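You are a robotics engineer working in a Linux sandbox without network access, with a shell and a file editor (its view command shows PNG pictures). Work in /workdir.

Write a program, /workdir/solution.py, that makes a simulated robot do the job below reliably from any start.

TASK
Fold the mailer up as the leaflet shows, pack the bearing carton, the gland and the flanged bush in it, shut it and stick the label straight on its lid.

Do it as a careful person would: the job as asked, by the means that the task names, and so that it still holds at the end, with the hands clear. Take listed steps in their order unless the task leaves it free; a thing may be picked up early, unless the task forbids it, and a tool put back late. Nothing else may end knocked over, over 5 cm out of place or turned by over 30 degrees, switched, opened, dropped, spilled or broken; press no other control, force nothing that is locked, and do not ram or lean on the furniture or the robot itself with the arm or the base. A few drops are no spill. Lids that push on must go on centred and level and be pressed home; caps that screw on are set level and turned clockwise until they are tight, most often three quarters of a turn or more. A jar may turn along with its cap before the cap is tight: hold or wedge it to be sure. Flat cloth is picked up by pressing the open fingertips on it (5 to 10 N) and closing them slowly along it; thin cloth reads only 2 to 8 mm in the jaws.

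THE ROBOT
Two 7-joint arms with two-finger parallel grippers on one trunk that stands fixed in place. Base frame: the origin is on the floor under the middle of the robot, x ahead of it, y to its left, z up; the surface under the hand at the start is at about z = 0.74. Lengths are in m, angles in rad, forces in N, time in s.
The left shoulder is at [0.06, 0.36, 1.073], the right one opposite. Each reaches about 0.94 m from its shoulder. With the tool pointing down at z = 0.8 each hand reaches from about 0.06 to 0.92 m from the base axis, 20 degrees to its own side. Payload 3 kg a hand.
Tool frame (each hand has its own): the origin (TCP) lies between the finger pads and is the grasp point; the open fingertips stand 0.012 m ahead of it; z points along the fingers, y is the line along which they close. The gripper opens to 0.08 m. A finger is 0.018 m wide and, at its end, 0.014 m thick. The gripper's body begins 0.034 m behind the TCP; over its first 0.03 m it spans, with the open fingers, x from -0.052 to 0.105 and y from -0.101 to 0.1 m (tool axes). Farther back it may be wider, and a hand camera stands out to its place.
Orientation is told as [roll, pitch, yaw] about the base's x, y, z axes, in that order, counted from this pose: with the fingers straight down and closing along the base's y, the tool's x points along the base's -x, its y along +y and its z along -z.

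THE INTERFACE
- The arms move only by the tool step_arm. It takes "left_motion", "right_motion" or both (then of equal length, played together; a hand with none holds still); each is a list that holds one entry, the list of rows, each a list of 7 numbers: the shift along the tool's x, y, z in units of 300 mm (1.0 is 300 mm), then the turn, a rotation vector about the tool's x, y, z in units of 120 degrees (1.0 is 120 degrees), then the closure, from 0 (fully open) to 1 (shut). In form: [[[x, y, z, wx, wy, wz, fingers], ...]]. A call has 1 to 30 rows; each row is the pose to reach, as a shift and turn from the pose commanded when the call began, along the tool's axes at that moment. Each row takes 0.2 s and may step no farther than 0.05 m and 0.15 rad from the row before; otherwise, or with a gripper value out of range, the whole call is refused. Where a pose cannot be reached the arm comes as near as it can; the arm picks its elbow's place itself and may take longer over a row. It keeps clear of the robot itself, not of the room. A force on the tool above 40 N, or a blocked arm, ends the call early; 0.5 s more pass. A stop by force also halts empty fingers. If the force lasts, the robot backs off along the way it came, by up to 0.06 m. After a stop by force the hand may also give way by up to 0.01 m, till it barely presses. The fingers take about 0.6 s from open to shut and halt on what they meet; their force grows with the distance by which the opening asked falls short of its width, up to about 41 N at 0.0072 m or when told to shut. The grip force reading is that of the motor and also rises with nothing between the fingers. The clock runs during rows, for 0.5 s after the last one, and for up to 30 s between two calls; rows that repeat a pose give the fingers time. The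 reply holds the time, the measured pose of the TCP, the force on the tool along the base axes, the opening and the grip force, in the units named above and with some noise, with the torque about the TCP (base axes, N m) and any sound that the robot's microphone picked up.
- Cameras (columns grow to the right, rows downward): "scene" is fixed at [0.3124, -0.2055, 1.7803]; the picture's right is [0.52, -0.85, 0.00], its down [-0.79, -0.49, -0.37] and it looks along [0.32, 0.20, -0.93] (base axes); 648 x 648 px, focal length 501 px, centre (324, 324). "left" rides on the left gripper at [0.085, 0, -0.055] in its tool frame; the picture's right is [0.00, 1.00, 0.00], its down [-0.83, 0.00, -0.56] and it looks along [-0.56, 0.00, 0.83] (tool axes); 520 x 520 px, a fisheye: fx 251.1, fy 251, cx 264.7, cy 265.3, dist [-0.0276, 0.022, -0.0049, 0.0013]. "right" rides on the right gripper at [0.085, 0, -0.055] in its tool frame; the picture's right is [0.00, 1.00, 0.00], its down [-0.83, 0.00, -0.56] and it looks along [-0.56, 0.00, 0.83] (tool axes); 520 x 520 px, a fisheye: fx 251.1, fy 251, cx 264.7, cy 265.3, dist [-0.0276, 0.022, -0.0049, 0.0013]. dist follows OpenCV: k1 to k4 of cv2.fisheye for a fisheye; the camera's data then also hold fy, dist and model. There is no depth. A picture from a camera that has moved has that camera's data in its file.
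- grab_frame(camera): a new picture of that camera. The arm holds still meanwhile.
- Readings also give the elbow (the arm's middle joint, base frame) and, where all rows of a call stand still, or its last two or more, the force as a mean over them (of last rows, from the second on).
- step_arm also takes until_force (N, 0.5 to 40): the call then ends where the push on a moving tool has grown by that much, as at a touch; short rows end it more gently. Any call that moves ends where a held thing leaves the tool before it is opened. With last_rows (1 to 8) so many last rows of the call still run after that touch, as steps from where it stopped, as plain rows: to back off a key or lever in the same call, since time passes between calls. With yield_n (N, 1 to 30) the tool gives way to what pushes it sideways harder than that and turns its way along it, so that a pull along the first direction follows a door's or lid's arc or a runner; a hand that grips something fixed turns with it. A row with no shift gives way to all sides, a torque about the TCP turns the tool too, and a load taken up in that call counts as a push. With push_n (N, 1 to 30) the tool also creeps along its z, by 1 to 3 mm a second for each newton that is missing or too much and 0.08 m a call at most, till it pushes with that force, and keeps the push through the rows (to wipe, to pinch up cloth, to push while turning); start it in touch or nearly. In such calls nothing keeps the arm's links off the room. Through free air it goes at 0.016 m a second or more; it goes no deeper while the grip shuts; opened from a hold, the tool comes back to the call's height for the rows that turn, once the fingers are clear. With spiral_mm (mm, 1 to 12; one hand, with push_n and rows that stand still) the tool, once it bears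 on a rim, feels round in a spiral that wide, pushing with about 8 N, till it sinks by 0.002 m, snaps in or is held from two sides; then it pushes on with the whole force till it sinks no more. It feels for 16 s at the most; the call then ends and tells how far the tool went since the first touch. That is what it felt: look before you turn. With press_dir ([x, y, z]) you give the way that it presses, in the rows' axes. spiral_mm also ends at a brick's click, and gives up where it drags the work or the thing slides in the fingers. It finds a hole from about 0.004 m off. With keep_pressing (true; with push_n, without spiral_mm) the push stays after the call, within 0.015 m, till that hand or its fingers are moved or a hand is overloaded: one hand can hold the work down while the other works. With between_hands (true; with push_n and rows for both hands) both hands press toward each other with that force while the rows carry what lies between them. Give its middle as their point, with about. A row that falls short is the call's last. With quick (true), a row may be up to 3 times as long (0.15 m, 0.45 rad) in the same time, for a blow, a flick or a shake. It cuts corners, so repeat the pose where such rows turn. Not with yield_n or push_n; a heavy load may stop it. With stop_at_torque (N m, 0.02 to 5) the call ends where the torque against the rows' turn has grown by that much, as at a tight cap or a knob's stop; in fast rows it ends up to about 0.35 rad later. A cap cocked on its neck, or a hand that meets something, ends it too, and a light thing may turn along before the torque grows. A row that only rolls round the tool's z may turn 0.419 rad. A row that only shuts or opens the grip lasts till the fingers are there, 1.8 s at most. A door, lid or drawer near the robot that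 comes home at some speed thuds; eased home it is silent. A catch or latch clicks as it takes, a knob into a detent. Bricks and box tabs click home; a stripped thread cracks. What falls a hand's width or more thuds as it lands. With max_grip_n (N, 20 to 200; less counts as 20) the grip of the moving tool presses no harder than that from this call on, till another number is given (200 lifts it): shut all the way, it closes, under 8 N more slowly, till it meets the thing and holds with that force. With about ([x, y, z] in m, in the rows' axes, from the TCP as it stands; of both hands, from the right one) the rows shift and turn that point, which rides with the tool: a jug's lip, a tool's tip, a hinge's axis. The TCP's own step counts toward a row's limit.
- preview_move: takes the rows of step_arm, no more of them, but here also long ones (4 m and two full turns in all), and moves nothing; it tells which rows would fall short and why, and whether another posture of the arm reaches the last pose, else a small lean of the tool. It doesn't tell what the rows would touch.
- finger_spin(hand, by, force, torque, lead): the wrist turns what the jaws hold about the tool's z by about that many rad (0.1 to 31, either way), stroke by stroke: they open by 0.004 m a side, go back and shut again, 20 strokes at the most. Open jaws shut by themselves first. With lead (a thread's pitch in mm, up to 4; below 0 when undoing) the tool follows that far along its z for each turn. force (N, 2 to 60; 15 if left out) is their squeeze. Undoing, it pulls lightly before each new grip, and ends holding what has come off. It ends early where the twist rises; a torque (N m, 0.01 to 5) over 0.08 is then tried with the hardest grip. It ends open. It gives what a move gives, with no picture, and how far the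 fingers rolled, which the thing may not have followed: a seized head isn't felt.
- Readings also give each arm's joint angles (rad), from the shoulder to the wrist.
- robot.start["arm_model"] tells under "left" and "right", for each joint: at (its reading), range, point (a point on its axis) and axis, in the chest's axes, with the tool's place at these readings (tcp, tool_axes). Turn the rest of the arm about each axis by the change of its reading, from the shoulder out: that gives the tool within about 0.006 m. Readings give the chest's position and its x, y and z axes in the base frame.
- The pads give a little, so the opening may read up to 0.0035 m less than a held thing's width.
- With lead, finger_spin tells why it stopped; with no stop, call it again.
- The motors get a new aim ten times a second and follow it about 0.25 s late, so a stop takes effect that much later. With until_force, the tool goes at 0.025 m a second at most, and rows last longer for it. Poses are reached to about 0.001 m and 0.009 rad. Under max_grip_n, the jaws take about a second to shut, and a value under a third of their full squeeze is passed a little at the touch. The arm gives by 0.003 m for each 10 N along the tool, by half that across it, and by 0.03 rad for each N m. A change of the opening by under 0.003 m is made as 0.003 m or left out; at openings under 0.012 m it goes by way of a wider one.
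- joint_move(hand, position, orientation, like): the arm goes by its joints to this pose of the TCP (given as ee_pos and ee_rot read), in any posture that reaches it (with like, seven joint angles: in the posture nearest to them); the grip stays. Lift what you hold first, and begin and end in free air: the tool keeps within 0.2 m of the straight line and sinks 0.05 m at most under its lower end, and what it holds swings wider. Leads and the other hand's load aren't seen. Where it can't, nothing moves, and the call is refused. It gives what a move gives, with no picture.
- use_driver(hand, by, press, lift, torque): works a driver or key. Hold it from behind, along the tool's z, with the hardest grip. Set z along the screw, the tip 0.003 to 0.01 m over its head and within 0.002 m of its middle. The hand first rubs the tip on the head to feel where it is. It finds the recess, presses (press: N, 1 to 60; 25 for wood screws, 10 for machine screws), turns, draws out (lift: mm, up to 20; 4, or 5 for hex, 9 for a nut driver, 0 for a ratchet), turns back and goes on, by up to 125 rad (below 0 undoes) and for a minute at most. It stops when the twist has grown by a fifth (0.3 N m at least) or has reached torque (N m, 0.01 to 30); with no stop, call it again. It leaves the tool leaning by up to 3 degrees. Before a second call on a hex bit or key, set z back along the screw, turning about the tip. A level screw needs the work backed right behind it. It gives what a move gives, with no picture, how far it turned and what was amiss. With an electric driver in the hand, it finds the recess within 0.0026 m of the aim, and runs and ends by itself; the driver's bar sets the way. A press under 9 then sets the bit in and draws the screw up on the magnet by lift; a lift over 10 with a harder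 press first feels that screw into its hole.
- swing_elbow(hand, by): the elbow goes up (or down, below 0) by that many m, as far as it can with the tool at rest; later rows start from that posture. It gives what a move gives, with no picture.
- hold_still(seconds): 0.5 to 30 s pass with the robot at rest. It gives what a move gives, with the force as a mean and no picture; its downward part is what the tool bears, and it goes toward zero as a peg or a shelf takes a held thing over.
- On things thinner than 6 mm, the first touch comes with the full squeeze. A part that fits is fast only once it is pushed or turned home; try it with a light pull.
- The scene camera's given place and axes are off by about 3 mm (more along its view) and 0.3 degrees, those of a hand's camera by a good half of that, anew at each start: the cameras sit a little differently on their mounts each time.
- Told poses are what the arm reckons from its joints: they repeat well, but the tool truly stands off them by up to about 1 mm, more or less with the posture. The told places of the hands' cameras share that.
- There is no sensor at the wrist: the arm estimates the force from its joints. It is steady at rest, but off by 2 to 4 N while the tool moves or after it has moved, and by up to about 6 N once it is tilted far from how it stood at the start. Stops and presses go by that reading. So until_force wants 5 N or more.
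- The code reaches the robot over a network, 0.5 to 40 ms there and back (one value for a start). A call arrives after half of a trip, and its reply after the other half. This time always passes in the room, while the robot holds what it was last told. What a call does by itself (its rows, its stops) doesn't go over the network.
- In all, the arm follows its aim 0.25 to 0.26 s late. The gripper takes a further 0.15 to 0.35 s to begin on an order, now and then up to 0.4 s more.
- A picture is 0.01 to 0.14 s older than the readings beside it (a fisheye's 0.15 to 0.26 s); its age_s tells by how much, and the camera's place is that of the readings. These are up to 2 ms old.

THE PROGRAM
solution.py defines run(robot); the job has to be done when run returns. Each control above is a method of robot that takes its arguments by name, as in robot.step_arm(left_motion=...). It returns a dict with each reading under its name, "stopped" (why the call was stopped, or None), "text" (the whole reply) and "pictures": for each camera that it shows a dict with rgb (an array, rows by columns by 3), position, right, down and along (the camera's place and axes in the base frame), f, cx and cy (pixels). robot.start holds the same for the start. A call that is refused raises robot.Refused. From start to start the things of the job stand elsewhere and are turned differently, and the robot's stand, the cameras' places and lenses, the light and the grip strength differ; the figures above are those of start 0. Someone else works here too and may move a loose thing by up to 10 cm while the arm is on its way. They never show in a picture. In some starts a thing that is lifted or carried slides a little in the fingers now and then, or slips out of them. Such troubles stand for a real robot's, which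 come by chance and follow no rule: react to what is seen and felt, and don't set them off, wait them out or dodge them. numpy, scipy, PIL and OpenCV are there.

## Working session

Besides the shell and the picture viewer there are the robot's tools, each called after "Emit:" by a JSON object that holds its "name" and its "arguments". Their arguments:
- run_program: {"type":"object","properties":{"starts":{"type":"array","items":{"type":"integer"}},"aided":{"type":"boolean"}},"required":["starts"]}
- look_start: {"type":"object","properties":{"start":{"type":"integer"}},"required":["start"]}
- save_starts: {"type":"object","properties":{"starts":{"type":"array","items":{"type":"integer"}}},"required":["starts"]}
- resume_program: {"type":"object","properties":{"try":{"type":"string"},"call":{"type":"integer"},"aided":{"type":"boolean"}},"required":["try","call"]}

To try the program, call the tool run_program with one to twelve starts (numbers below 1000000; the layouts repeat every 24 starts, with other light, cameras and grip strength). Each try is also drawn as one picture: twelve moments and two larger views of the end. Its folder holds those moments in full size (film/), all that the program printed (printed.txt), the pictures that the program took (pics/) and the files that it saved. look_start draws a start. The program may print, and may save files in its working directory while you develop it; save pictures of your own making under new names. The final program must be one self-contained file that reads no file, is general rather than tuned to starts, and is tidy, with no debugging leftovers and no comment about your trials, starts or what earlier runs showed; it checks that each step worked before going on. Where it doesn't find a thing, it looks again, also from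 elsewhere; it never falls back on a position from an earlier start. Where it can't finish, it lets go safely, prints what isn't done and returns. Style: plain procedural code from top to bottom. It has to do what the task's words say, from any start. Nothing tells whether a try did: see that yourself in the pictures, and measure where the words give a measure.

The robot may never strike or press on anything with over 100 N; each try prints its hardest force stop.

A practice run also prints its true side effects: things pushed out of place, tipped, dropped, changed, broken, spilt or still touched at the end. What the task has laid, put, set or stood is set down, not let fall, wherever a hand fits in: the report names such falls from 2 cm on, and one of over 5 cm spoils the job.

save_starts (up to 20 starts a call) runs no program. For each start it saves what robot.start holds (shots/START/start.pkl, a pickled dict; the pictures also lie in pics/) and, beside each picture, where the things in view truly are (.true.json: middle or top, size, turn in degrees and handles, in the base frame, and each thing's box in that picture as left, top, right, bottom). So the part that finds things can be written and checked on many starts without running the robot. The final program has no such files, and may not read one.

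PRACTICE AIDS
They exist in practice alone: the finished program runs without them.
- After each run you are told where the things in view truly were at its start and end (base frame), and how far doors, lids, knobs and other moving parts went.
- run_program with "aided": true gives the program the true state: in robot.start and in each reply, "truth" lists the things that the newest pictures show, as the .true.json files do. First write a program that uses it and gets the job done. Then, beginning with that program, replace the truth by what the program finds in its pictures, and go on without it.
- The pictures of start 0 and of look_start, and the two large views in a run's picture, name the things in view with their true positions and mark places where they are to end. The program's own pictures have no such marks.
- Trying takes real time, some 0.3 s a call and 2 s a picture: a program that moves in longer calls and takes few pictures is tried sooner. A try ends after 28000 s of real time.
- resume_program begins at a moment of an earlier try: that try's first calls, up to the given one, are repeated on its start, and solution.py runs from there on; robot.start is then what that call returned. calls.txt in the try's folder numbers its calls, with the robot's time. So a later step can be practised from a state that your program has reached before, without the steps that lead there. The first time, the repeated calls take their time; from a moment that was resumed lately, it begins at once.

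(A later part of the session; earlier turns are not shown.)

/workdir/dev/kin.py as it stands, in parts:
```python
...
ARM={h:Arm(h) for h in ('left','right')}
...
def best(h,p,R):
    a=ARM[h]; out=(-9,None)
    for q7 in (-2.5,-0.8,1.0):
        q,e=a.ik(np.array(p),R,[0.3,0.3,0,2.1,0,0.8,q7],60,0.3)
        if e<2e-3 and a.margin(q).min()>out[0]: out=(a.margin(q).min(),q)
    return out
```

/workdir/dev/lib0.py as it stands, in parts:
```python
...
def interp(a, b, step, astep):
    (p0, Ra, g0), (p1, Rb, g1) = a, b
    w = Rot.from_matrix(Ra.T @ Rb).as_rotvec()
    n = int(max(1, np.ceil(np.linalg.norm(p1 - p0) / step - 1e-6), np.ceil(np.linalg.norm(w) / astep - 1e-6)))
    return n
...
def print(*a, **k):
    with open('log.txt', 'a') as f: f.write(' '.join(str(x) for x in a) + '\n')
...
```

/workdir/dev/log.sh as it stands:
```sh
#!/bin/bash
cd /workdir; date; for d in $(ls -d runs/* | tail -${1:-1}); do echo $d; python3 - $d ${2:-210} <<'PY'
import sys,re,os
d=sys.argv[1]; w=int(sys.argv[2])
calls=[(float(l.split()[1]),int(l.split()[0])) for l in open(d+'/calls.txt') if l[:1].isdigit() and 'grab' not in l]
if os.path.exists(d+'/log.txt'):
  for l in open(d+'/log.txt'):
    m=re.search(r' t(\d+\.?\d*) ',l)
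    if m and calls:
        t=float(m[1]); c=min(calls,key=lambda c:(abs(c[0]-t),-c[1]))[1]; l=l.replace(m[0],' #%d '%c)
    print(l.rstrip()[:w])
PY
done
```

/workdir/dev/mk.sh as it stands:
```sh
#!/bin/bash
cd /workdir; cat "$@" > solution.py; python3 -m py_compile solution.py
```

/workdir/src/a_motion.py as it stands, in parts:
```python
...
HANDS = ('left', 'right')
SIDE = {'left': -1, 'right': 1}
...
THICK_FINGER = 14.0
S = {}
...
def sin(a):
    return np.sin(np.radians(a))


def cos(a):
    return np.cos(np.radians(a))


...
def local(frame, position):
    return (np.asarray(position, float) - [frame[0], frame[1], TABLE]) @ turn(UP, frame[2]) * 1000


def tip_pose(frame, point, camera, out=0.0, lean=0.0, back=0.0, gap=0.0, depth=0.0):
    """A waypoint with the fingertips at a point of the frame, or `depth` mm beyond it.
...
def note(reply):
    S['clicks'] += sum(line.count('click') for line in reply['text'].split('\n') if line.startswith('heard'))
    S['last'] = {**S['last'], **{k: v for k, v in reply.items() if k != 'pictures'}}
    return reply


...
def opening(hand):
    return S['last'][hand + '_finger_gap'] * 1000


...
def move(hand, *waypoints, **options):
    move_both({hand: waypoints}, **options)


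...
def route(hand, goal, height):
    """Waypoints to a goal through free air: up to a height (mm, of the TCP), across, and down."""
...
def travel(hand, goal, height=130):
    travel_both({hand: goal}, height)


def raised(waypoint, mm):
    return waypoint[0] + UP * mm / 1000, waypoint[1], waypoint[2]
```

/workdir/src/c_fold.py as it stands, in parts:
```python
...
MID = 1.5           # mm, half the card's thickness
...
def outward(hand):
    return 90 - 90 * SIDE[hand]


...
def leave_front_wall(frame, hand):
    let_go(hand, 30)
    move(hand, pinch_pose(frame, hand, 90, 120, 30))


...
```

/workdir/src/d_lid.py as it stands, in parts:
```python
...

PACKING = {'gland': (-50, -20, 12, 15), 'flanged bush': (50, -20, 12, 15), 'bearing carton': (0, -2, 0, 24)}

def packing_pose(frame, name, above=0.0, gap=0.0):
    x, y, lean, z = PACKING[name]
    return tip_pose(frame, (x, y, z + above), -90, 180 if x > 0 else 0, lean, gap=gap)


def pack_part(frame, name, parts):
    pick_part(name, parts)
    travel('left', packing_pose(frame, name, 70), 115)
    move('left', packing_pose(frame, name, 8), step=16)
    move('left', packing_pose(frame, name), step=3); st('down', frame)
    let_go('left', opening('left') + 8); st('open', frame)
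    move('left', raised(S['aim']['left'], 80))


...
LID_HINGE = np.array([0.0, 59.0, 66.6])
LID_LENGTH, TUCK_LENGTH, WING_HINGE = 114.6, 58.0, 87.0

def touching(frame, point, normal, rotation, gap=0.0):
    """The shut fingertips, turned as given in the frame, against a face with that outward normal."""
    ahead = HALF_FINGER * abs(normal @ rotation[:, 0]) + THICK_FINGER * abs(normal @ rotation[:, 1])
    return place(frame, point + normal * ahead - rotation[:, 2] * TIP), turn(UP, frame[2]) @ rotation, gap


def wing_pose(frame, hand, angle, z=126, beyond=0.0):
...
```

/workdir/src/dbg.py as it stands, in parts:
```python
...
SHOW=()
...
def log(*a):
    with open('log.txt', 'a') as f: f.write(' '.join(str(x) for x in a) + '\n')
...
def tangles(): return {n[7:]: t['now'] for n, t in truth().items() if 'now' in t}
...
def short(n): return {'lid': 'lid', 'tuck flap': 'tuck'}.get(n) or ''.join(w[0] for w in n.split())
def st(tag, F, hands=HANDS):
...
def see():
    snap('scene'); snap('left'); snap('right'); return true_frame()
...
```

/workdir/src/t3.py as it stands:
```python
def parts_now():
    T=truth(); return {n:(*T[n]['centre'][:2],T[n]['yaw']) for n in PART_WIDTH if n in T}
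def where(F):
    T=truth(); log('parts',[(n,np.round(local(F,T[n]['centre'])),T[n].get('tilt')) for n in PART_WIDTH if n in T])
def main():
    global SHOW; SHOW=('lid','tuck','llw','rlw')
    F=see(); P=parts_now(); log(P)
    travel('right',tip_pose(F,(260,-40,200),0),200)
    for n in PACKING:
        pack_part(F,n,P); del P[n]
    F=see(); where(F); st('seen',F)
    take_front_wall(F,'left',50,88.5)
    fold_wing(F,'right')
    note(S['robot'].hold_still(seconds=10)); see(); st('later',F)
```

Emit:
{"name": "resume_program", "arguments": {"try": "080_start4", "call": 185, "aided": true}}

```text
start 4: the program ran to its end; ended at 312 s after 22 calls; force stops 1, the hardest at 70 N; side effects: sp bush is still touched; picture: runs/081_start4/film.png
truly, at the start (base frame, m): mailer middle [0.451, -0.084, 0.741], turned -91.0 degrees; bearing carton middle [0.571, 0.138, 0.748], turned 106.0 degrees; mailer inside top [0.455, -0.084, 0.743], turned -91.0 degrees; gland middle [0.397, 0.25, 0.748], turned 152.0 degrees; flanged bush middle [0.311, 0.153, 0.749], turned 173.0 degrees; label middle [0.534, -0.365, 0.815], turned -95.0 degrees; mailer right inner wall middle [0.447, -0.286, 0.741], turned to 0.0 degrees (shut 90.0, open 0.0); mailer right wall top middle [0.447, -0.25, 0.741], turned to 0.0 degrees (shut 90.0, open 0.0); label feeder middle [0.576, -0.369, 0.777], turned -95.0 degrees; mailer right outer wall middle [0.448, -0.215, 0.741], turned to -0.0 degrees (shut 90.0, open 0.0); mailer right back ear middle [0.539, -0.207, 0.741], turned to 0.0 degrees (shut 90.0, open 0.0); mailer left lid wing middle [0.636, 0.023, 0.741], turned to 0.0 degrees (shut 90.0, open 0.0); mailer left back ear middle [0.544, 0.036, 0.741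], turned to 0.0 degrees (shut 90.0, open 0.0); mailer left inner wall middle [0.456, 0.118, 0.741], turned to 0.0 degrees (shut 90.0, open 0.0); mailer right front ear middle [0.358, -0.203, 0.741], turned to -0.0 degrees (shut 90.0, open 0.0); mailer left wall top middle [0.455, 0.083, 0.741], turned to 0.0 degrees (shut 90.0, open 0.0)
truly, at the end (base frame, m): mailer middle [0.41, -0.09, 0.741], turned -100.0 degrees; bearing carton middle [0.61, 0.299, 0.748], turned 106.0 degrees; mailer inside top [0.414, -0.091, 0.743], turned -100.0 degrees; gland middle [0.399, -0.033, 0.751], turned 111.0 degrees; label middle [0.534, -0.365, 0.815], turned -95.0 degrees; mailer left wall top middle [0.426, 0.004, 0.807], turned to 87.6 degrees (shut 90.0, open 0.0); mailer left lid wing middle [0.487, 0.01, 0.865], turned to 0.2 degrees (shut 90.0, open 0.0); mailer left outer wall middle [0.427, 0.007, 0.774], turned to 89.6 degrees (shut 90.0, open 0.0); mailer left inner wall middle [0.425, 0.0, 0.775], turned to 91.8 degrees (shut 90.0, open 0.0); mailer left back ear middle [0.458, -0.002, 0.773], turned to 89.5 degrees (shut 90.0, open 0.0); mailer right lid wing middle [0.45, -0.21, 0.864], turned to 1.3 degrees (shut 90.0, open 0.0); mailer tuck flap middle [0.469, -0.1, 0.95], turned to 0.0 degrees (shut 90.0, open 0.0); mailer lid middle [0.469, -0.1, 0.864], turned to -0.2 degrees (shut 90.0, open 0.0); mailer back wall middle [0.468, -0.1, 0.774], turned to 90.0 degrees (shut 90.0, open 0.0); mailer front wall middle [0.352, -0.08, 0.774], turned to 89.4 degrees (shut 90.0, open 0.0); mailer right wall top middle [0.394, -0.184, 0.807], turned to 89.0 degrees (shut 90.0, open 0.0)
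truly, parts that move: mailer right inner wall turns from 90 (shut) to 0 (open) degrees: 0 at the start, 0 to 107.8 on the way, 90.3 at the end; mailer right wall top turns from 90 (shut) to 0 (open) degrees: 0 at the start, 0 to 89.1 on the way, 89 at the end; mailer right outer wall turns from 90 (shut) to 0 (open) degrees: -0 at the start, -0 to 90.4 on the way, 89.6 at the end; mailer right back ear turns from 90 (shut) to 0 (open) degrees: 0 at the start, 0 to 91.7 on the way, 89.5 at the end; mailer left lid wing turns from 90 (shut) to 0 (open) degrees: 0 at the start, -1.2 to 3.5 on the way, 0.2 at the end; mailer left back ear turns from 90 (shut) to 0 (open) degrees: 0 at the start, 0 to 172 on the way, 89.5 at the end; mailer left inner wall turns from 90 (shut) to 0 (open) degrees: 0 at the start, 0 to 111.5 on the way, 91.8 at the end; mailer right front ear turns from 90 (shut) to 0 (open) degrees: -0 at the start, -0 to 90.1 on the way, 89.5 at the end
```

```bash
cd /workdir; dev/log.sh
```

```text
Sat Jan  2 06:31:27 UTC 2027
runs/081_start4
{'bearing carton': (0.61, 0.299, 106.0), 'gland': (0.409, 0.42, 152.0), 'flanged bush': (0.529, 0.38, 173.0)}
down #198 L(-47.7 -19.8 26.3) F(-1 1 2) g41.3 R(260.1 -40.3 211.6) F(-0 1 -2) g0.0 M(-0.1 0.0 0.2)
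open #199 L(-47.6 -19.7 26.4) F(-2 1 3) g49.3 R(260.1 -40.3 211.6) F(0 2 -2) g0.0 M(-3.5 -1.7 -0.9)
STOP stopped in row 2 (left hand): the force on the tool passed its limit at 70 N (the readings [] [[0.571, 0.279, 0.187, 2.473, 0.382, 0.225, 0.38], [0.0, -0.314, 0.466, 2.724, 0.215, 0.71, -1.29]]
TROUBLE a move was stopped: stopped in row 2 (left hand): the force on the tool passed its limit at 70 N (the readings are from after the stop); the commanded pose is now the measured one
```

View /workdir/runs/081_start4/film.png

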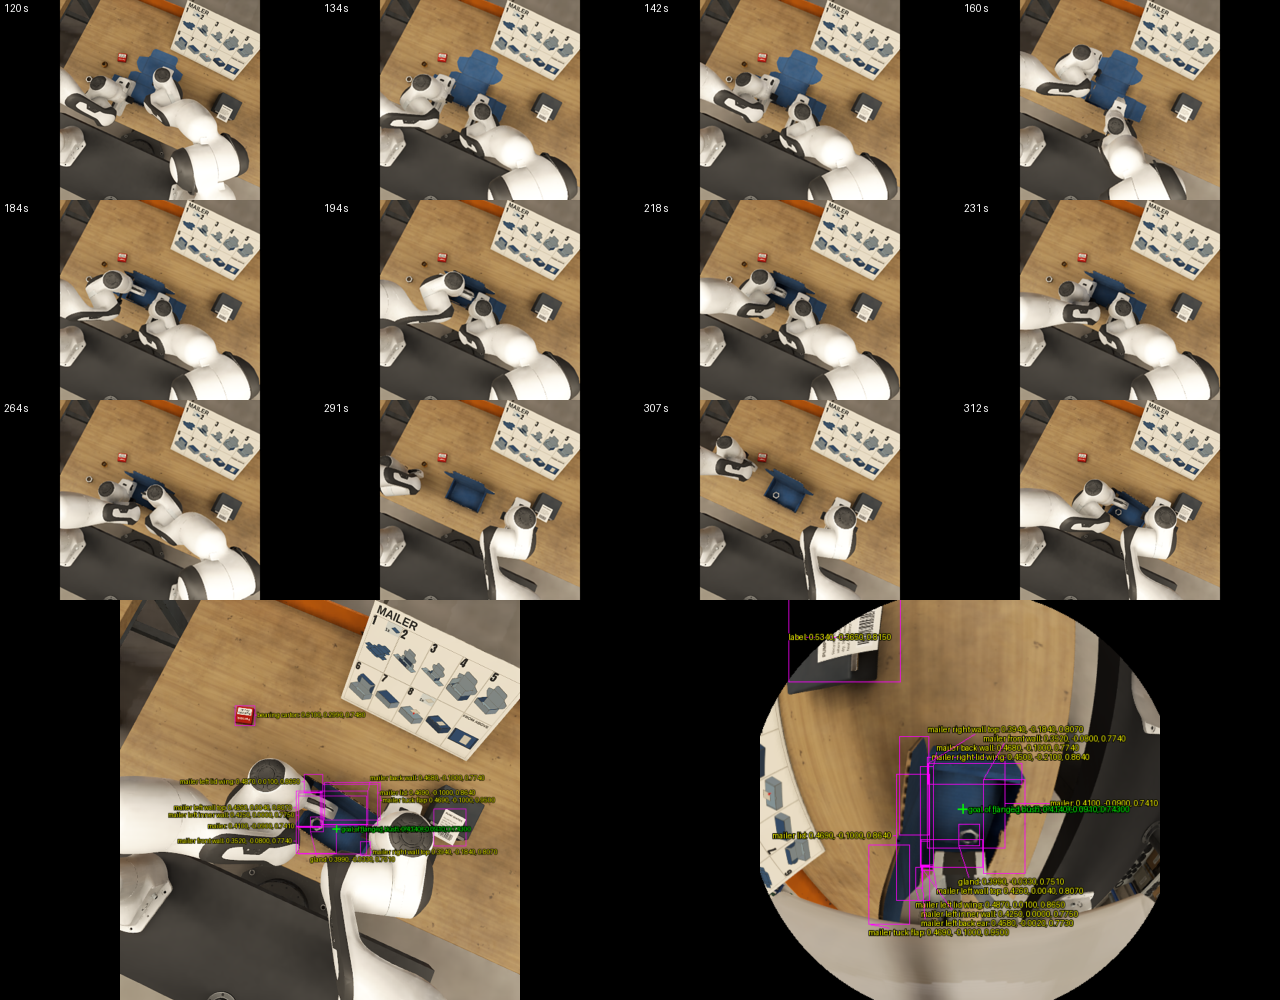

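```bash
cd /workdir; tail -22 runs/081_start4/calls.txt | cut -c1-200
```

```text
186 276.3 s grab_frame
187 277.3 s hold_still
188 277.3 s grab_frame
189 278.4 s hold_still
190 278.4 s grab_frame
191 281.9 s step_arm
192 286.0 s step_arm
193 287.1 s step_arm
194 288.2 s step_arm
195 291.2 s step_arm
196 294.3 s step_arm
197 295.6 s step_arm
198 296.7 s step_arm
199 298.4 s step_arm
200 299.5 s step_arm
201 302.4 s step_arm
202 303.5 s step_arm
203 307.0 s step_arm
204 309.6 s step_arm
205 310.7 s step_arm
206 311.5 s step_arm
207 311.5 s grab_frame
```

```bash
cd /workdir; python3 - <<'EOF'
import re
s=open('src/d_lid.py').read()
s=s.replace("""PACKING = {'gland': (-50, -20, 12, 15), 'flanged bush': (50, -20, 12, 15), 'bearing carton': (0, -2, 0, 24)}""",
"""PACKING = {'gland': (-49, -22, 12, 15), 'flanged bush': (49, -22, 12, 15), 'bearing carton': (0, -2, 0, 24)}""")
s=s.replace("""    travel('left', packing_pose(frame, name, 70), 115)
""","""    beside = [tip_pose(frame, point, -90) for point in ((-265, 20, 90), (-175, -12, 90))]
    if local(frame, S['aim']['left'][0])[1] > 0:
        move('left', *route('left', beside[0], 60), beside[1])
    travel('left', packing_pose(frame, name, 70), 100)
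""").replace("opening('left') + 8","opening('left') + 7").replace("""    move('left', raised(S['aim']['left'], 80))
""","""    move('left', raised(S['aim']['left'], 72), *beside[::-1])
""")
open('src/d_lid.py','w').write(s)
s=open('src/t3.py').read()
s=s.replace("T[n]['yaw'])","T[n]['yaw']+90)")
open('src/t3.py','w').write(s)
EOF
dev/mk.sh src/a_motion.py src/b_carry.py src/c_fold.py src/d_lid.py src/dbg.py src/t3.py
```

```text
(no output)
```

Emit:
{"name": "resume_program", "arguments": {"try": "080_start4", "call": 185, "aided": true}}

```text
start 4: the program ran to its end; ended at 353 s after 48 calls; force stops 0; side effects: sp box front is still touched; sp box right dust is still touched; picture: runs/082_start4/film.png
truly, at the start (base frame, m): mailer middle [0.451, -0.084, 0.741], turned -91.0 degrees; bearing carton middle [0.571, 0.138, 0.748], turned 106.0 degrees; mailer inside top [0.455, -0.084, 0.743], turned -91.0 degrees; gland middle [0.397, 0.25, 0.748], turned 152.0 degrees; flanged bush middle [0.311, 0.153, 0.749], turned 173.0 degrees; label middle [0.534, -0.365, 0.815], turned -95.0 degrees; mailer right inner wall middle [0.447, -0.286, 0.741], turned to 0.0 degrees (shut 90.0, open 0.0); mailer right wall top middle [0.447, -0.25, 0.741], turned to 0.0 degrees (shut 90.0, open 0.0); label feeder middle [0.576, -0.369, 0.777], turned -95.0 degrees; mailer right outer wall middle [0.448, -0.215, 0.741], turned to -0.0 degrees (shut 90.0, open 0.0); mailer right back ear middle [0.539, -0.207, 0.741], turned to 0.0 degrees (shut 90.0, open 0.0); mailer left lid wing middle [0.636, 0.023, 0.741], turned to 0.0 degrees (shut 90.0, open 0.0); mailer left back ear middle [0.544, 0.036, 0.741], turned to 0.0 degrees (shut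 90.0, open 0.0); mailer left inner wall middle [0.456, 0.118, 0.741], turned to 0.0 degrees (shut 90.0, open 0.0); mailer right front ear middle [0.358, -0.203, 0.741], turned to -0.0 degrees (shut 90.0, open 0.0); mailer left wall top middle [0.455, 0.083, 0.741], turned to 0.0 degrees (shut 90.0, open 0.0)
truly, at the end (base frame, m): mailer middle [0.451, 0.067, 0.741], turned -90.0 degrees; bearing carton middle [0.45, 0.067, 0.751], turned 90.0 degrees; mailer inside top [0.455, 0.067, 0.743], turned -90.0 degrees; gland middle [0.43, 0.116, 0.751], turned 150.0 degrees; flanged bush middle [0.429, 0.016, 0.752], turned -180.0 degrees; label middle [0.534, -0.365, 0.815], turned -95.0 degrees; mailer right lid wing middle [0.489, -0.004, 0.864], turned to 128.0 degrees (shut 90.0, open 0.0); mailer left front ear middle [0.417, 0.162, 0.773], turned to 89.5 degrees (shut 90.0, open 0.0); mailer left inner wall middle [0.451, 0.159, 0.775], turned to 93.2 degrees (shut 90.0, open 0.0); mailer left wall top middle [0.451, 0.163, 0.807], turned to 86.1 degrees (shut 90.0, open 0.0); mailer left outer wall middle [0.451, 0.166, 0.774], turned to 89.6 degrees (shut 90.0, open 0.0); mailer right wall top middle [0.452, -0.028, 0.807], turned to 89.1 degrees (shut 90.0, open 0.0); mailer front wall middle [0.392, 0.067, 0.774], turned to 89.1 degrees (shut 90.0, open 0.0); mailer lid middle [0.508, 0.068, 0.864], turned to 0.9 degrees (shut 90.0, open 0.0); mailer right inner wall middle [0.452, -0.024, 0.775], turned to 90.3 degrees (shut 90.0, open 0.0); mailer right outer wall middle [0.452, -0.031, 0.774], turned to 89.6 degrees (shut 90.0, open 0.0)
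truly, parts that move: mailer right inner wall turns from 90 (shut) to 0 (open) degrees: 0 at the start, 0 to 90.3 on the way, 90.3 at the end; mailer right wall top turns from 90 (shut) to 0 (open) degrees: 0 at the start, 0 to 89.1 on the way, 89.1 at the end; mailer right outer wall turns from 90 (shut) to 0 (open) degrees: -0 at the start, -0 to 89.6 on the way, 89.6 at the end; mailer right back ear turns from 90 (shut) to 0 (open) degrees: 0 at the start, 0 to 89.5 on the way, 89.5 at the end; mailer left lid wing turns from 90 (shut) to 0 (open) degrees: 0 at the start, 0 to 1.3 on the way, 1.3 at the end; mailer left back ear turns from 90 (shut) to 0 (open) degrees: 0 at the start, 0 to 89.5 on the way, 89.5 at the end; mailer left inner wall turns from 90 (shut) to 0 (open) degrees: 0 at the start, 0 to 93.2 on the way, 93.2 at the end; mailer right front ear turns from 90 (shut) to 0 (open) degrees: -0 at the start, -0 to 89.5 on the way, 89.5 at the end
```

```bash
cd /workdir; dev/log.sh
```

```text
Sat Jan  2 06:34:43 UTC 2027
runs/082_start4
{'bearing carton': (0.61, 0.299, 196.0), 'gland': (0.409, 0.42, 242.0), 'flanged bush': (0.529, 0.38, 263.0)}
down #198 L(-46.5 -21.8 26.6) F(-1 -0 2) g35.5 R(260.3 -40.1 211.7) F(0 2 -1) g0.0 M(-0.0 -0.0 0.1)
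open #199 L(-46.5 -21.9 26.7) F(-1 -1 3) g42.5 R(260.3 -40.2 211.7) F(0 2 -2) g0.0 M(-0.0 -0.1 0.1)
down #207 L(47.3 -22.1 26.3) F(-1 -2 2) g27.5 R(260.3 -40.2 211.8) F(-1 1 1) g0.0 M(-0.0 -0.3 0.2)
open #208 L(47.3 -22.1 26.3) F(-1 -2 3) g34.5 R(260.3 -40.2 211.7) F(-1 1 1) g0.0 M(-0.0 -0.3 0.2)
down #216 L(0.3 -2.0 36.2) F(0 1 2) g49.8 R(260.4 -40.2 211.7) F(1 3 -1) g0.0 M(0.0 -0.1 0.1)
open #217 L(0.3 -2.1 36.1) F(-0 0 2) g56.8 R(260.3 -40.2 211.7) F(1 3 -0) g0.0 M(0.0 -0.1 0.1)
parts [('bearing carton', array([ 0., -2., 11.]), 0), ('gland', array([-50., -22.,  11.]), 0), ('flanged bush', array([ 51., -23.,  12.]), 0)]
seen #222 L(-264.7 20.2 102.6) F(-2 -0 1) g0.0 R(260.4 -40.2 211.7) F(2 2 -2) g0.0 M(0.0 0.0 0.0)
taken #227 L(-75.7 -60.8 51.2) F(-1 -2 1) g3.0 R(260.3 -40.2 211.7) F(1 4 -0) g0.0 M(0.2 -1.1 -0.0)
behind #229 L(-76.0 -60.6 51.2) F(-1 0 2) g3.0 R(124.4 93.7 135.8) F(-1 2 0) g0.0 M(0.0 -1.1 -0.1)
45 #230 L(-76.3 -60.6 51.3) F(-4 -3 2) g3.0 R(135.4 39.3 136.7) F(5 5 -2) g0.0 M(-0.4 -2.1 -0.0) tilt1 lid=5 rlw=33
90 #231 L(-76.3 -60.4 51.3) F(-2 -0 1) g3.0 R(108.2 10.0 135.5) F(3 1 1) g0.0 M(-0.5 -1.0 -0.0) lid=2 rlw=88
STOP out of reach ['ar as the arm can: row 5 (row 5: the arm would meet the other arm; short by 0.007 m and 0.035 rad)'] [[0.644, 0.258, 0.058, 2.686, 0.967, 0.12, -1.829], [1.613, 0.44, -0.789, 2.231, 2.857, 0
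TROUBLE a move was stopped: out of reach
```

```bash
cd /workdir; dev/log.sh 1 400 | grep STOP; cat > dev/k2.py <<'EOF'
import sys; sys.path.insert(0,'/workdir/dev')
from kin import *
exec(''.join(open('/workdir/src/%s.py'%n).read() for n in ('a_motion','b_carry','c_fold','d_lid')))
np.set_printoptions(precision=2,suppress=True,linewidth=150)
if __name__=='__main__':
  print(ARM['right'].lim.T)
  for F in ((0.452,0.066,-90),(0.5,0.03,-90),(0.56,0.03,-90)):
    for a in (-20,30,60,90,120,150,176):
        p,R,g=wing_pose(F,'right',a); m,q=best('right',p,R); print(F,a,'%.2f'%m,q)
EOF
python3 dev/k2.py
```

```text
STOP out of reach ['ar as the arm can: row 5 (row 5: the arm would meet the other arm; short by 0.007 m and 0.035 rad)'] [[0.644, 0.258, 0.058, 2.686, 0.967, 0.12, -1.829], [1.613, 0.44, -0.789, 2.231, 2.857, 0.094, -1.73]]
[[-2.86 -1.73 -2.86  0.1  -2.86 -0.58 -3.65]
 [ 2.86  1.73  2.86  3.04  2.86  3.12  2.08]]
(0.452, 0.066, -90) -20 1.19 [ 0.44  0.54  0.03  1.79  0.31  1.23 -1.57]
(0.452, 0.066, -90) 30 0.79 [ 0.44  0.29  0.03  2.25  0.76  0.77 -1.12]
(0.452, 0.066, -90) 60 0.62 [ 0.5   0.2   0.1   2.42  1.1   0.43 -0.87]
(0.452, 0.066, -90) 90 0.49 [ 0.88  0.27 -0.09  2.28  2.37  0.   -1.48]
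(0.452, 0.066, -90) 120 0.05 [ 1.09  0.36 -0.34  2.64  0.06 -0.52  0.88]
(0.452, 0.066, -90) 150 0.02 [ 1.89  0.68 -1.01  2.2   2.85  0.15 -1.47]
(0.452, 0.066, -90) 176 0.01 [ 1.88  0.77 -1.02  2.13  2.85  0.14 -1.41]
(0.5, 0.03, -90) -20 1.10 [ 0.38  0.62 -0.01  1.65  0.29  1.31 -1.62]
(0.5, 0.03, -90) 30 0.91 [ 0.38  0.36 -0.02  2.13  0.7   0.85 -1.15]
(0.5, 0.03, -90) 60 0.70 [ 0.44  0.25  0.03  2.34  1.01  0.51 -0.89]
(0.5, 0.03, -90) 90 0.59 [ 0.55  0.29  0.13  2.27  2.11  0.02 -1.34]
(0.5, 0.03, -90) 120 0.12 [ 1.1   0.35 -0.42  2.2   2.74  0.08 -1.84]
(0.5, 0.03, -90) 150 0.02 [ 1.63  0.58 -0.9   2.18  2.84  0.19 -1.66]
(0.5, 0.03, -90) 176 0.01 [ 1.65  0.69 -0.93  2.11  2.85  0.19 -1.59]
(0.56, 0.03, -90) -20 0.92 [ 0.36  0.81 -0.02  1.33  0.27  1.45 -1.62]
(0.56, 0.03, -90) 30 1.13 [ 0.36  0.5  -0.05  1.91  0.66  0.94 -1.12]
(0.56, 0.03, -90) 60 0.88 [ 0.42  0.37 -0.02  2.15  0.92  0.59 -0.84]
(0.56, 0.03, -90) 90 0.60 [ 0.47  0.38  0.16  2.18  1.7   0.03 -0.99]
(0.56, 0.03, -90) 120 0.31 [ 0.79  0.44 -0.16  2.03  2.55  0.02 -1.75]
(0.56, 0.03, -90) 150 0.04 [ 1.25  0.57 -0.62  2.    2.82  0.13 -1.8 ]
(0.56, 0.03, -90) 176 0.01 [ 1.31  0.66 -0.69  1.92  2.85  0.13 -1.75]
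```

View /workdir/runs/082_start4/trouble.png

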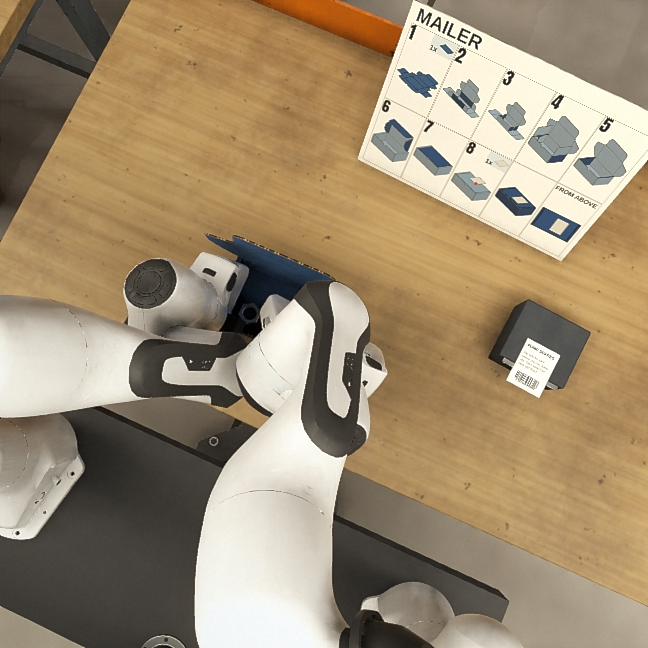

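```bash
cd /workdir; cat > dev/k3.py <<'EOF'
from k2 import *
for F in ((0.452,0.066,-90),(0.5,0.0,-90),(0.56,0.0,-90)):
  for h in HANDS:
    for lam in (55,70):
      o=[]
      for pt in ((132,115,130),(90,50,130),(62,59,130)):
        p,R,g=tip_pose(F,(SIDE[h]*pt[0],*pt[1:]),outward(h),outward(h),lam); m,q=best(h,p,R); o.append('%.2f %s'%(m,q))
      print(F,h,lam,o[0],o[2])
print()
for F in ((0.452,0.066,-90),(0.5,0.0,-90),(0.56,0.0,-90)):
  for h in ('right',):
    for lean,pt in ((0,(0,110,225)),(0,(0,40,160)),(-30,(0,40,160)),(0,(0,0,130)),(25,(0,-25,85)),(35,(0,-25,85))):
        p,R,g=tip_pose(F,pt,outward(h),-90,lean); m,q=best(h,p,R); print(F,h,lean,pt,'%.2f'%m,q)
EOF
cd dev; python3 k3.py
```

```text
(0.452, 0.066, -90) left 55 0.79 [-0.1   0.36  0.16  2.25  1.23  0.99 -2.49] 0.64 [ 0.01  0.27  0.22  2.4   1.41  0.88 -2.54]
(0.452, 0.066, -90) left 70 0.83 [-0.21  0.47  0.19  2.2   1.32  1.21 -2.62] 0.66 [-0.11  0.37  0.25  2.37  1.5   1.12 -2.7 ]
(0.452, 0.066, -90) right 55 0.86 [ 0.04  0.42  0.31  2.18  1.38  0.79 -2.42] 0.79 [ 0.14  0.39  0.39  2.25  1.57  0.68 -2.48]
(0.452, 0.066, -90) right 70 0.88 [-0.08  0.51  0.35  2.16  1.51  1.01 -2.61] 0.79 [-0.16  0.52  0.61  2.24  1.65  0.83 -2.7 ]
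(0.5, 0.0, -90) left 55 0.96 [-0.05  0.48  0.24  2.07  1.23  0.9  -2.38] 0.84 [ 0.04  0.41  0.32  2.2   1.4   0.79 -2.43]
(0.5, 0.0, -90) left 70 1.00 [-0.16  0.58  0.28  2.04  1.36  1.11 -2.54] 0.86 [-0.07  0.5   0.35  2.18  1.53  1.01 -2.62]
(0.5, 0.0, -90) right 55 0.96 [-0.05  0.48  0.24  2.07  1.23  0.9  -2.38] 0.84 [ 0.04  0.41  0.32  2.2   1.4   0.79 -2.43]
(0.5, 0.0, -90) right 70 1.00 [-0.16  0.58  0.28  2.04  1.36  1.11 -2.54] 0.86 [-0.07  0.5   0.35  2.18  1.53  1.01 -2.62]
(0.56, 0.0, -90) left 55 1.11 [-0.05  0.61  0.24  1.85  1.13  0.93 -2.27] 1.03 [ 0.02  0.53  0.31  2.01  1.27  0.8  -2.32]
(0.56, 0.0, -90) left 70 1.02 [-0.17  0.71  0.29  1.82  1.28  1.11 -2.43] 1.05 [-0.09  0.62  0.36  1.98  1.42  1.   -2.51]
(0.56, 0.0, -90) right 55 1.11 [-0.05  0.61  0.24  1.85  1.13  0.93 -2.27] 1.03 [ 0.02  0.53  0.31  2.01  1.27  0.8  -2.32]
(0.56, 0.0, -90) right 70 1.02 [-0.17  0.71  0.29  1.82  1.28  1.11 -2.43] 1.05 [-0.09  0.62  0.36  1.98  1.42  1.   -2.51]

(0.452, 0.066, -90) right 0 (0, 110, 225) 1.30 [ 0.72  0.42 -0.02  1.73  0.01  0.99 -0.87]
(0.452, 0.066, -90) right 0 (0, 40, 160) 1.04 [ 0.37  0.41  0.43  1.99 -0.23  0.79 -0.64]
(0.452, 0.066, -90) right -30 (0, 40, 160) 1.11 [ 0.64  0.61  0.05  1.58  0.3   1.38 -1.01]
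(0.452, 0.066, -90) right 0 (0, 0, 130) 0.93 [ 0.4   0.4   0.43  2.11 -0.26  0.69 -0.57]
(0.452, 0.066, -90) right 25 (0, -25, 85) 0.79 [ 0.71  0.4   0.15  2.25 -1.13  0.42  0.3 ]
(0.452, 0.066, -90) right 35 (0, -25, 85) 0.79 [ 0.82  0.4   0.08  2.25 -1.43  0.5   0.62]
(0.5, 0.0, -90) right 0 (0, 110, 225) 1.30 [ 0.45  0.42  0.15  1.74 -0.08  0.99 -0.94]
(0.5, 0.0, -90) right 0 (0, 40, 160) 1.02 [ 0.26  0.39  0.4   2.02 -0.21  0.77 -0.79]
(0.5, 0.0, -90) right -30 (0, 40, 160) 1.11 [ 0.56  0.62 -0.01  1.56  0.27  1.42 -1.12]
(0.5, 0.0, -90) right 0 (0, 0, 130) 0.89 [ 0.28  0.37  0.4   2.15 -0.23  0.67 -0.73]
(0.5, 0.0, -90) right 25 (0, -25, 85) 0.73 [ 0.61  0.37  0.07  2.3  -1.2   0.31  0.23]
(0.5, 0.0, -90) right 35 (0, -25, 85) 0.74 [ 0.73  0.37 -0.02  2.29 -1.59  0.38  0.64]
(0.56, 0.0, -90) right 0 (0, 110, 225) 1.14 [ 0.61  0.58 -0.09  1.48  0.06  1.08 -1.07]
(0.56, 0.0, -90) right 0 (0, 40, 160) 1.22 [ 0.46  0.49  0.15  1.82 -0.09  0.84 -0.92]
(0.56, 0.0, -90) right -30 (0, 40, 160) 0.92 [ 0.53  0.81 -0.03  1.24  0.26  1.57 -1.14]
(0.56, 0.0, -90) right 0 (0, 0, 130) 1.08 [ 0.25  0.49  0.39  1.96 -0.27  0.75 -0.77]
(0.56, 0.0, -90) right 25 (0, -25, 85) 0.86 [ 0.55  0.46  0.07  2.17 -1.1   0.31  0.06]
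(0.56, 0.0, -90) right 35 (0, -25, 85) 0.88 [ 0.7   0.46 -0.07  2.16 -1.52  0.32  0.51]
```

```bash
cd /workdir; python3 - <<'EOF'
s=open('src/d_lid.py').read()
s=s[:s.index('def touching')]+'''def wing_pose(frame, hand, x, y, gap, z=128):
    """A hand that comes from its own side, with the fingers closing across the upright lid."""
    return tip_pose(frame, (SIDE[hand] * (x + 3.5), y, z), outward(hand), outward(hand), 66, gap=gap)


def fold_wing(frame, hand):
    """The front finger sweeps the wing round, and the fingers then squeeze it flat on the lid."""
    def sweep(angle, z=128):
        return wing_pose(frame, hand, WING_HINGE + 44 * cos(angle) + MID * sin(angle),
                         LID_HINGE[1] - 44 * sin(angle) + MID * cos(angle) + THICK_FINGER + 20, 40, z)
    travel(hand, wing_pose(frame, hand, 175, 110, 40), 190)
    move(hand, sweep(-20), step=25); st('behind', frame)
    move(hand, *[sweep(angle) for angle in (0, 15, 30, 45, 60, 75, 90)], step=12); st('90', frame)
    move(hand, wing_pose(frame, hand, 62, 49, 40), step=8); st('in', frame)
    move(hand, *[wing_pose(frame, hand, 62, 58 - gap * 9 / 40, gap) for gap in (32, 24, 16, 8, 0, 0)], max_grip_n=200); st('squeezed', frame)


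def leave_wing(frame, hand):
    move(hand, *[wing_pose(frame, hand, 62, 58 - gap * 9 / 40, gap) for gap in (12, 12, 24, 40, 40)]); st('opened', frame)
    move(hand, wing_pose(frame, hand, 130, 49, 40), step=14); st('rest', frame)
'''
open('src/d_lid.py','w').write(s)
EOF
cat > src/t4.py <<'EOF'
def ang():
    A=tangles(); return ' '.join('%s %.1f'%(short(n),A[n]) for n in ('lid','tuck flap','left lid wing','right lid wing') if n in A)
def main():
    global SHOW; SHOW=('lid','tuck','llw','rlw')
    F=see()
    fold_wing(F,'right'); see(); log(ang())
    leave_front_wall(F,'left')
    fold_wing(F,'left'); see(); log(ang())
    leave_wing(F,'right'); see(); log(ang())
    note(S['robot'].hold_still(seconds=10)); see(); st('later',F); log(ang())
EOF
dev/mk.sh src/a_motion.py src/b_carry.py src/c_fold.py src/d_lid.py src/dbg.py src/t4.py
```

```text
(no output)
```

Emit:
{"name": "resume_program", "arguments": {"try": "082_start4", "call": 227, "aided": true}}

```text
start 4: the program ran to its end; ended at 388 s after 40 calls; force stops 0; side effects: sp box lid is still touched; sp box left dust is still touched; picture: runs/083_start4/film.png
truly, at the start (base frame, m): mailer middle [0.451, -0.084, 0.741], turned -91.0 degrees; bearing carton middle [0.571, 0.138, 0.748], turned 106.0 degrees; mailer inside top [0.455, -0.084, 0.743], turned -91.0 degrees; gland middle [0.397, 0.25, 0.748], turned 152.0 degrees; flanged bush middle [0.311, 0.153, 0.749], turned 173.0 degrees; label middle [0.534, -0.365, 0.815], turned -95.0 degrees; mailer right inner wall middle [0.447, -0.286, 0.741], turned to 0.0 degrees (shut 90.0, open 0.0); mailer right wall top middle [0.447, -0.25, 0.741], turned to 0.0 degrees (shut 90.0, open 0.0); label feeder middle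 [0.576, -0.369, 0.777], turned -95.0 degrees; mailer right outer wall middle [0.448, -0.215, 0.741], turned to -0.0 degrees (shut 90.0, open 0.0); mailer right back ear middle [0.539, -0.207, 0.741], turned to 0.0 degrees (shut 90.0, open 0.0); mailer left lid wing middle [0.636, 0.023, 0.741], turned to 0.0 degrees (shut 90.0, open 0.0); mailer left back ear middle [0.544, 0.036, 0.741], turned to 0.0 degrees (shut 90.0, open 0.0); mailer left inner wall middle [0.456, 0.118, 0.741], turned to 0.0 degrees (shut 90.0, open 0.0); mailer right front ear middle [0.358, -0.203, 0.741], turned to -0.0 degrees (shut 90.0, open 0.0); mailer left wall top middle [0.455, 0.083, 0.741], turned to 0.0 degrees (shut 90.0, open 0.0)
truly, at the end (base frame, m): mailer middle [0.452, 0.066, 0.741], turned -88.0 degrees; bearing carton middle [0.449, 0.065, 0.751], turned 92.0 degrees; mailer inside top [0.456, 0.066, 0.743], turned -88.0 degrees; gland middle [0.426, 0.115, 0.751], turned 151.0 degrees; flanged bush middle [0.427, 0.014, 0.752], turned -179.0 degrees; mailer left lid wing middle [0.506, 0.131, 0.865], turned to 172.0 degrees (shut 90.0, open 0.0); mailer right lid wing middle [0.491, -0.014, 0.865], turned to 103.4 degrees (shut 90.0, open 0.0); mailer lid middle [0.512, 0.068, 0.864], turned to -0.2 degrees (shut 90.0, open 0.0); mailer left wall top middle [0.449, 0.161, 0.807], turned to 85.9 degrees (shut 90.0, open 0.0); mailer right wall top middle [0.455, -0.029, 0.807], turned to 88.9 degrees (shut 90.0, open 0.0); mailer tuck flap middle [0.512, 0.068, 0.95], turned to 0.0 degrees (shut 90.0, open 0.0); mailer left inner wall middle [0.449, 0.157, 0.775], turned to 93.4 degrees (shut 90.0, open 0.0); mailer right outer wall middle [0.455, -0.032, 0.774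], turned to 89.6 degrees (shut 90.0, open 0.0); mailer left outer wall middle [0.449, 0.165, 0.774], turned to 89.6 degrees (shut 90.0, open 0.0); mailer right inner wall middle [0.455, -0.025, 0.775], turned to 90.4 degrees (shut 90.0, open 0.0); mailer back wall middle [0.511, 0.068, 0.774], turned to 89.8 degrees (shut 90.0, open 0.0)
truly, parts that move: mailer right inner wall turns from 90 (shut) to 0 (open) degrees: 0 at the start, 0 to 90.4 on the way, 90.4 at the end; mailer right wall top turns from 90 (shut) to 0 (open) degrees: 0 at the start, 0 to 89.1 on the way, 88.9 at the end; mailer right outer wall turns from 90 (shut) to 0 (open) degrees: -0 at the start, -0 to 89.6 on the way, 89.6 at the end; mailer right back ear turns from 90 (shut) to 0 (open) degrees: 0 at the start, 0 to 89.5 on the way, 89.5 at the end; mailer left lid wing turns from 90 (shut) to 0 (open) degrees: 0 at the start, 0 to 172 on the way, 172 at the end; mailer left back ear turns from 90 (shut) to 0 (open) degrees: 0 at the start, 0 to 89.5 on the way, 89.5 at the end; mailer left inner wall turns from 90 (shut) to 0 (open) degrees: 0 at the start, 0 to 93.4 on the way, 93.4 at the end; mailer right front ear turns from 90 (shut) to 0 (open) degrees: -0 at the start, -0 to 89.5 on the way, 89.5 at the end
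```

```bash
cd /workdir; dev/log.sh
```

```text
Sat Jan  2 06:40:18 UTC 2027
runs/083_start4
behind #234 L(-75.7 -59.9 51.3) F(0 -2 2) g3.0 R(141.6 108.5 132.1) F(3 1 -3) g40.3 M(0.0 -0.1 0.0)
90 #235 L(-76.5 -59.9 51.1) F(-2 -1 2) g3.0 R(104.0 48.6 132.1) F(6 2 -1) g40.0 M(-1.1 -0.2 0.5) tilt1 lid=2 rlw=87
in #236 L(-76.1 -59.8 51.1) F(-2 -1 5) g3.0 R(76.7 47.5 132.9) F(3 -0 -1) g40.3 M(-1.5 1.8 1.0) lid=-2 rlw=124
squeezed #237 L(-76.4 -59.9 51.1) F(-5 -4 2) g3.0 R(77.5 57.3 133.0) F(6 -1 0) g5.0 M(-0.9 0.3 0.7) rlw=172
lid -0.6 tuck 0.0 rlw 172.0
behind #246 L(-142.3 109.7 133.0) F(-1 -4 0) g40.0 R(76.9 57.4 133.0) F(3 -1 1) g4.7 M(-3.9 1.2 -1.8) rlw=172
90 #247 L(-102.9 48.3 133.1) F(-5 -1 1) g40.0 R(77.1 57.4 133.0) F(1 0 1) g4.7 M(-3.3 0.8 -1.4) llw=96 rlw=172
in #248 L(-76.5 48.3 133.2) F(-4 -5 2) g40.0 R(77.0 57.6 133.2) F(1 1 1) g4.7 M(-3.4 1.3 -1.7) llw=131 rlw=172
squeezed #249 L(-76.7 57.3 133.6) F(-8 -7 4) g5.5 R(76.5 57.1 133.2) F(1 -0 2) g5.0 M(-2.3 -1.9 -0.0) llw=172 rlw=172
lid -0.1 tuck 0.0 llw 172.0 rlw 172.0
opened #255 L(-76.1 58.0 133.6) F(-3 -4 2) g5.3 R(76.2 48.6 132.8) F(3 2 -0) g39.8 M(0.2 1.6 2.1) llw=172 rlw=128
rest #256 L(-76.2 58.0 133.6) F(-3 -4 2) g5.3 R(144.7 48.0 132.5) F(-1 -0 -2) g39.5 M(0.2 1.6 2.1) llw=172 rlw=103
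lid -0.2 tuck 0.0 llw 172.0 rlw 103.4
later #266 L(-76.2 58.1 133.6) F(-3 -4 2) g5.3 R(144.6 48.1 132.5) F(-0 -0 -2) g39.5 M(0.2 1.6 2.1) llw=172 rlw=103
lid -0.2 tuck 0.0 llw 172.0 rlw 103.4
```

```bash
cd /workdir; cat >> src/d_lid.py <<'EOF'


def lid_point(lid, tuck, radius):
    """A point (Y, z) on the outside of the lid or its tuck, that far from the crease between them (below 0: on the lid)."""
    angle = lid + (tuck if radius > 0 else 0)
    return LID_HINGE[1:] + LID_LENGTH * np.array([-sin(lid), cos(lid)]) + [MID * cos(angle) - radius * sin(angle), MID * sin(angle) + radius * cos(angle)]


def tuck_pose(frame, point, lean, gap, back):
    return tip_pose(frame, (0, *point), 0, -90, lean, back, gap)


def straddling(frame, lid, tuck, reach=42):
    """The fingertips on both faces of the lid's front corner."""
    front, rear = lid_point(lid, tuck, reach), lid_point(lid, tuck, -46)
    return tuck_pose(frame, (front + rear) / 2, np.degrees(np.arctan2(*(rear - front)[::-1])), np.linalg.norm(rear - front), 0)


def fold_tuck(frame):
    """The right hand's front finger sweeps the tuck over, and the rear one then closes on the lid behind it."""
    def sweep(angle, gap=76):
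        back = np.interp(angle, (35, 70), (THICK_FINGER, 0)) + gap / 2
        return tuck_pose(frame, lid_point(0, angle, np.interp(angle, (35, 70), (48, 42))), -32, gap, -back)
    travel('right', sweep(-25), 275); st('behind', frame)
    move('right', *[sweep(angle) for angle in (0, 15, 35, 55, 70)], step=10); st('70', frame)
    move('right', *[sweep(angle) for angle in (85, 100, 110)], step=8); st('110', frame)
    move('right', sweep(110, 66), *[straddling(frame, 0, 110)] * 3, step=6); st('straddled', frame)


def shut_lid(frame):
    def pressing(lid, lean, gap=80):
        return tuck_pose(frame, lid_point(lid, 0, -46), lean, gap, gap / 2)
    for lids in ((8, 16, 24, 32), (38, 44, 50), (55, 60, 64)):
        move('right', *[straddling(frame, lid, 110) for lid in lids], step=9, swing=4); st('lid %d' % lids[-1], frame)
    move('right', pressing(65, 20, 60), pressing(67, 10, 76), step=4, swing=4); st('open', frame)
    move('right', *[pressing(lid, 0) for lid in (74, 80, 86, 90)], step=5, swing=4); st('lid 90', frame)
    move('right', raised(pressing(90, 0), -3), step=1); st('pressed', frame)
    move('right', raised(pressing(90, 0), 80), step=10); st('off', frame)
EOF
cat > src/t5.py <<'EOF'
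def ang():
    A=tangles(); return ' '.join('%s %.1f'%(short(n),A[n]) for n in ('lid','tuck flap','left lid wing','right lid wing') if n in A)
def main():
    global SHOW; SHOW=('lid','tuck','llw','rlw')
    F=see()
    fold_tuck(F); see(); log(ang())
    leave_wing(F,'left'); see(); log(ang())
    shut_lid(F); see(); log(ang())
    note(S['robot'].hold_still(seconds=20)); see(); st('later',F); log(ang())
EOF
dev/mk.sh src/a_motion.py src/b_carry.py src/c_fold.py src/d_lid.py src/dbg.py src/t5.py
```

```text
(no output)
```

Emit:
{"name": "resume_program", "arguments": {"try": "083_start4", "call": 256, "aided": true}}

```text
start 4: the program ran to its end; ended at 431 s after 40 calls; force stops 0; side effects: none; picture: runs/084_start4/film.png
truly, at the start (base frame, m): mailer middle [0.451, -0.084, 0.741], turned -91.0 degrees; bearing carton middle [0.571, 0.138, 0.748], turned 106.0 degrees; mailer inside top [0.455, -0.084, 0.743], turned -91.0 degrees; gland middle [0.397, 0.25, 0.748], turned 152.0 degrees; flanged bush middle [0.311, 0.153, 0.749], turned 173.0 degrees; label middle [0.534, -0.365, 0.815], turned -95.0 degrees; mailer right inner wall middle [0.447, -0.286, 0.741], turned to 0.0 degrees (shut 90.0, open 0.0); mailer right wall top middle [0.447, -0.25, 0.741], turned to 0.0 degrees (shut 90.0, open 0.0); label feeder middle [0.576, -0.369, 0.777], turned -95.0 degrees; mailer right outer wall middle [0.448, -0.215, 0.741], turned to -0.0 degrees (shut 90.0, open 0.0); mailer right back ear middle [0.539, -0.207, 0.741], turned to 0.0 degrees (shut 90.0, open 0.0); mailer left lid wing middle [0.636, 0.023, 0.741], turned to 0.0 degrees (shut 90.0, open 0.0); mailer left back ear middle [0.544, 0.036, 0.741], turned to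 0.0 degrees (shut 90.0, open 0.0); mailer left inner wall middle [0.456, 0.118, 0.741], turned to 0.0 degrees (shut 90.0, open 0.0); mailer right front ear middle [0.358, -0.203, 0.741], turned to -0.0 degrees (shut 90.0, open 0.0); mailer left wall top middle [0.455, 0.083, 0.741], turned to 0.0 degrees (shut 90.0, open 0.0)
truly, at the end (base frame, m): mailer middle [0.447, 0.066, 0.741], turned -88.0 degrees; label middle [0.534, -0.365, 0.815], turned -95.0 degrees; mailer left wall top middle [0.443, 0.161, 0.807], turned to 85.9 degrees (shut 90.0, open 0.0); mailer lid middle [0.447, 0.066, 0.805], turned to 90.7 degrees (shut 90.0, open 0.0); mailer left outer wall middle [0.443, 0.164, 0.774], turned to 89.6 degrees (shut 90.0, open 0.0); mailer left inner wall middle [0.443, 0.157, 0.775], turned to 93.5 degrees (shut 90.0, open 0.0); mailer tuck flap middle [0.391, 0.063, 0.774], turned to 89.0 degrees (shut 90.0, open 0.0); mailer front wall middle [0.388, 0.063, 0.774], turned to 89.2 degrees (shut 90.0, open 0.0); mailer right wall top middle [0.451, -0.029, 0.807], turned to 88.9 degrees (shut 90.0, open 0.0); mailer right lid wing middle [0.451, -0.016, 0.781], turned to 103.1 degrees (shut 90.0, open 0.0); mailer right inner wall middle [0.451, -0.026, 0.775], turned to 90.5 degrees (shut 90.0, open 0.0); mailer back wall middle [0.505, 0.068, 0.774], turned to 91.2 degrees (shut 90.0, open 0.0); mailer right outer wall middle [0.451, -0.033, 0.774], turned to 89.6 degrees (shut 90.0, open 0.0)
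truly, parts that move: mailer right inner wall turns from 90 (shut) to 0 (open) degrees: 0 at the start, 0 to 90.5 on the way, 90.5 at the end; mailer right wall top turns from 90 (shut) to 0 (open) degrees: 0 at the start, 0 to 89.1 on the way, 88.9 at the end; mailer right outer wall turns from 90 (shut) to 0 (open) degrees: -0 at the start, -0 to 89.6 on the way, 89.6 at the end; mailer right back ear turns from 90 (shut) to 0 (open) degrees: 0 at the start, 0 to 0 on the way, 0 at the end; mailer left lid wing turns from 90 (shut) to 0 (open) degrees: 0 at the start, 0 to 172 on the way, 103.2 at the end; mailer left back ear turns from 90 (shut) to 0 (open) degrees: 0 at the start, 0 to 0 on the way, 0 at the end; mailer left inner wall turns from 90 (shut) to 0 (open) degrees: 0 at the start, 0 to 93.5 on the way, 93.5 at the end; mailer right front ear turns from 90 (shut) to 0 (open) degrees: -0 at the start, -0 to -0 on the way, -0 at the end
```

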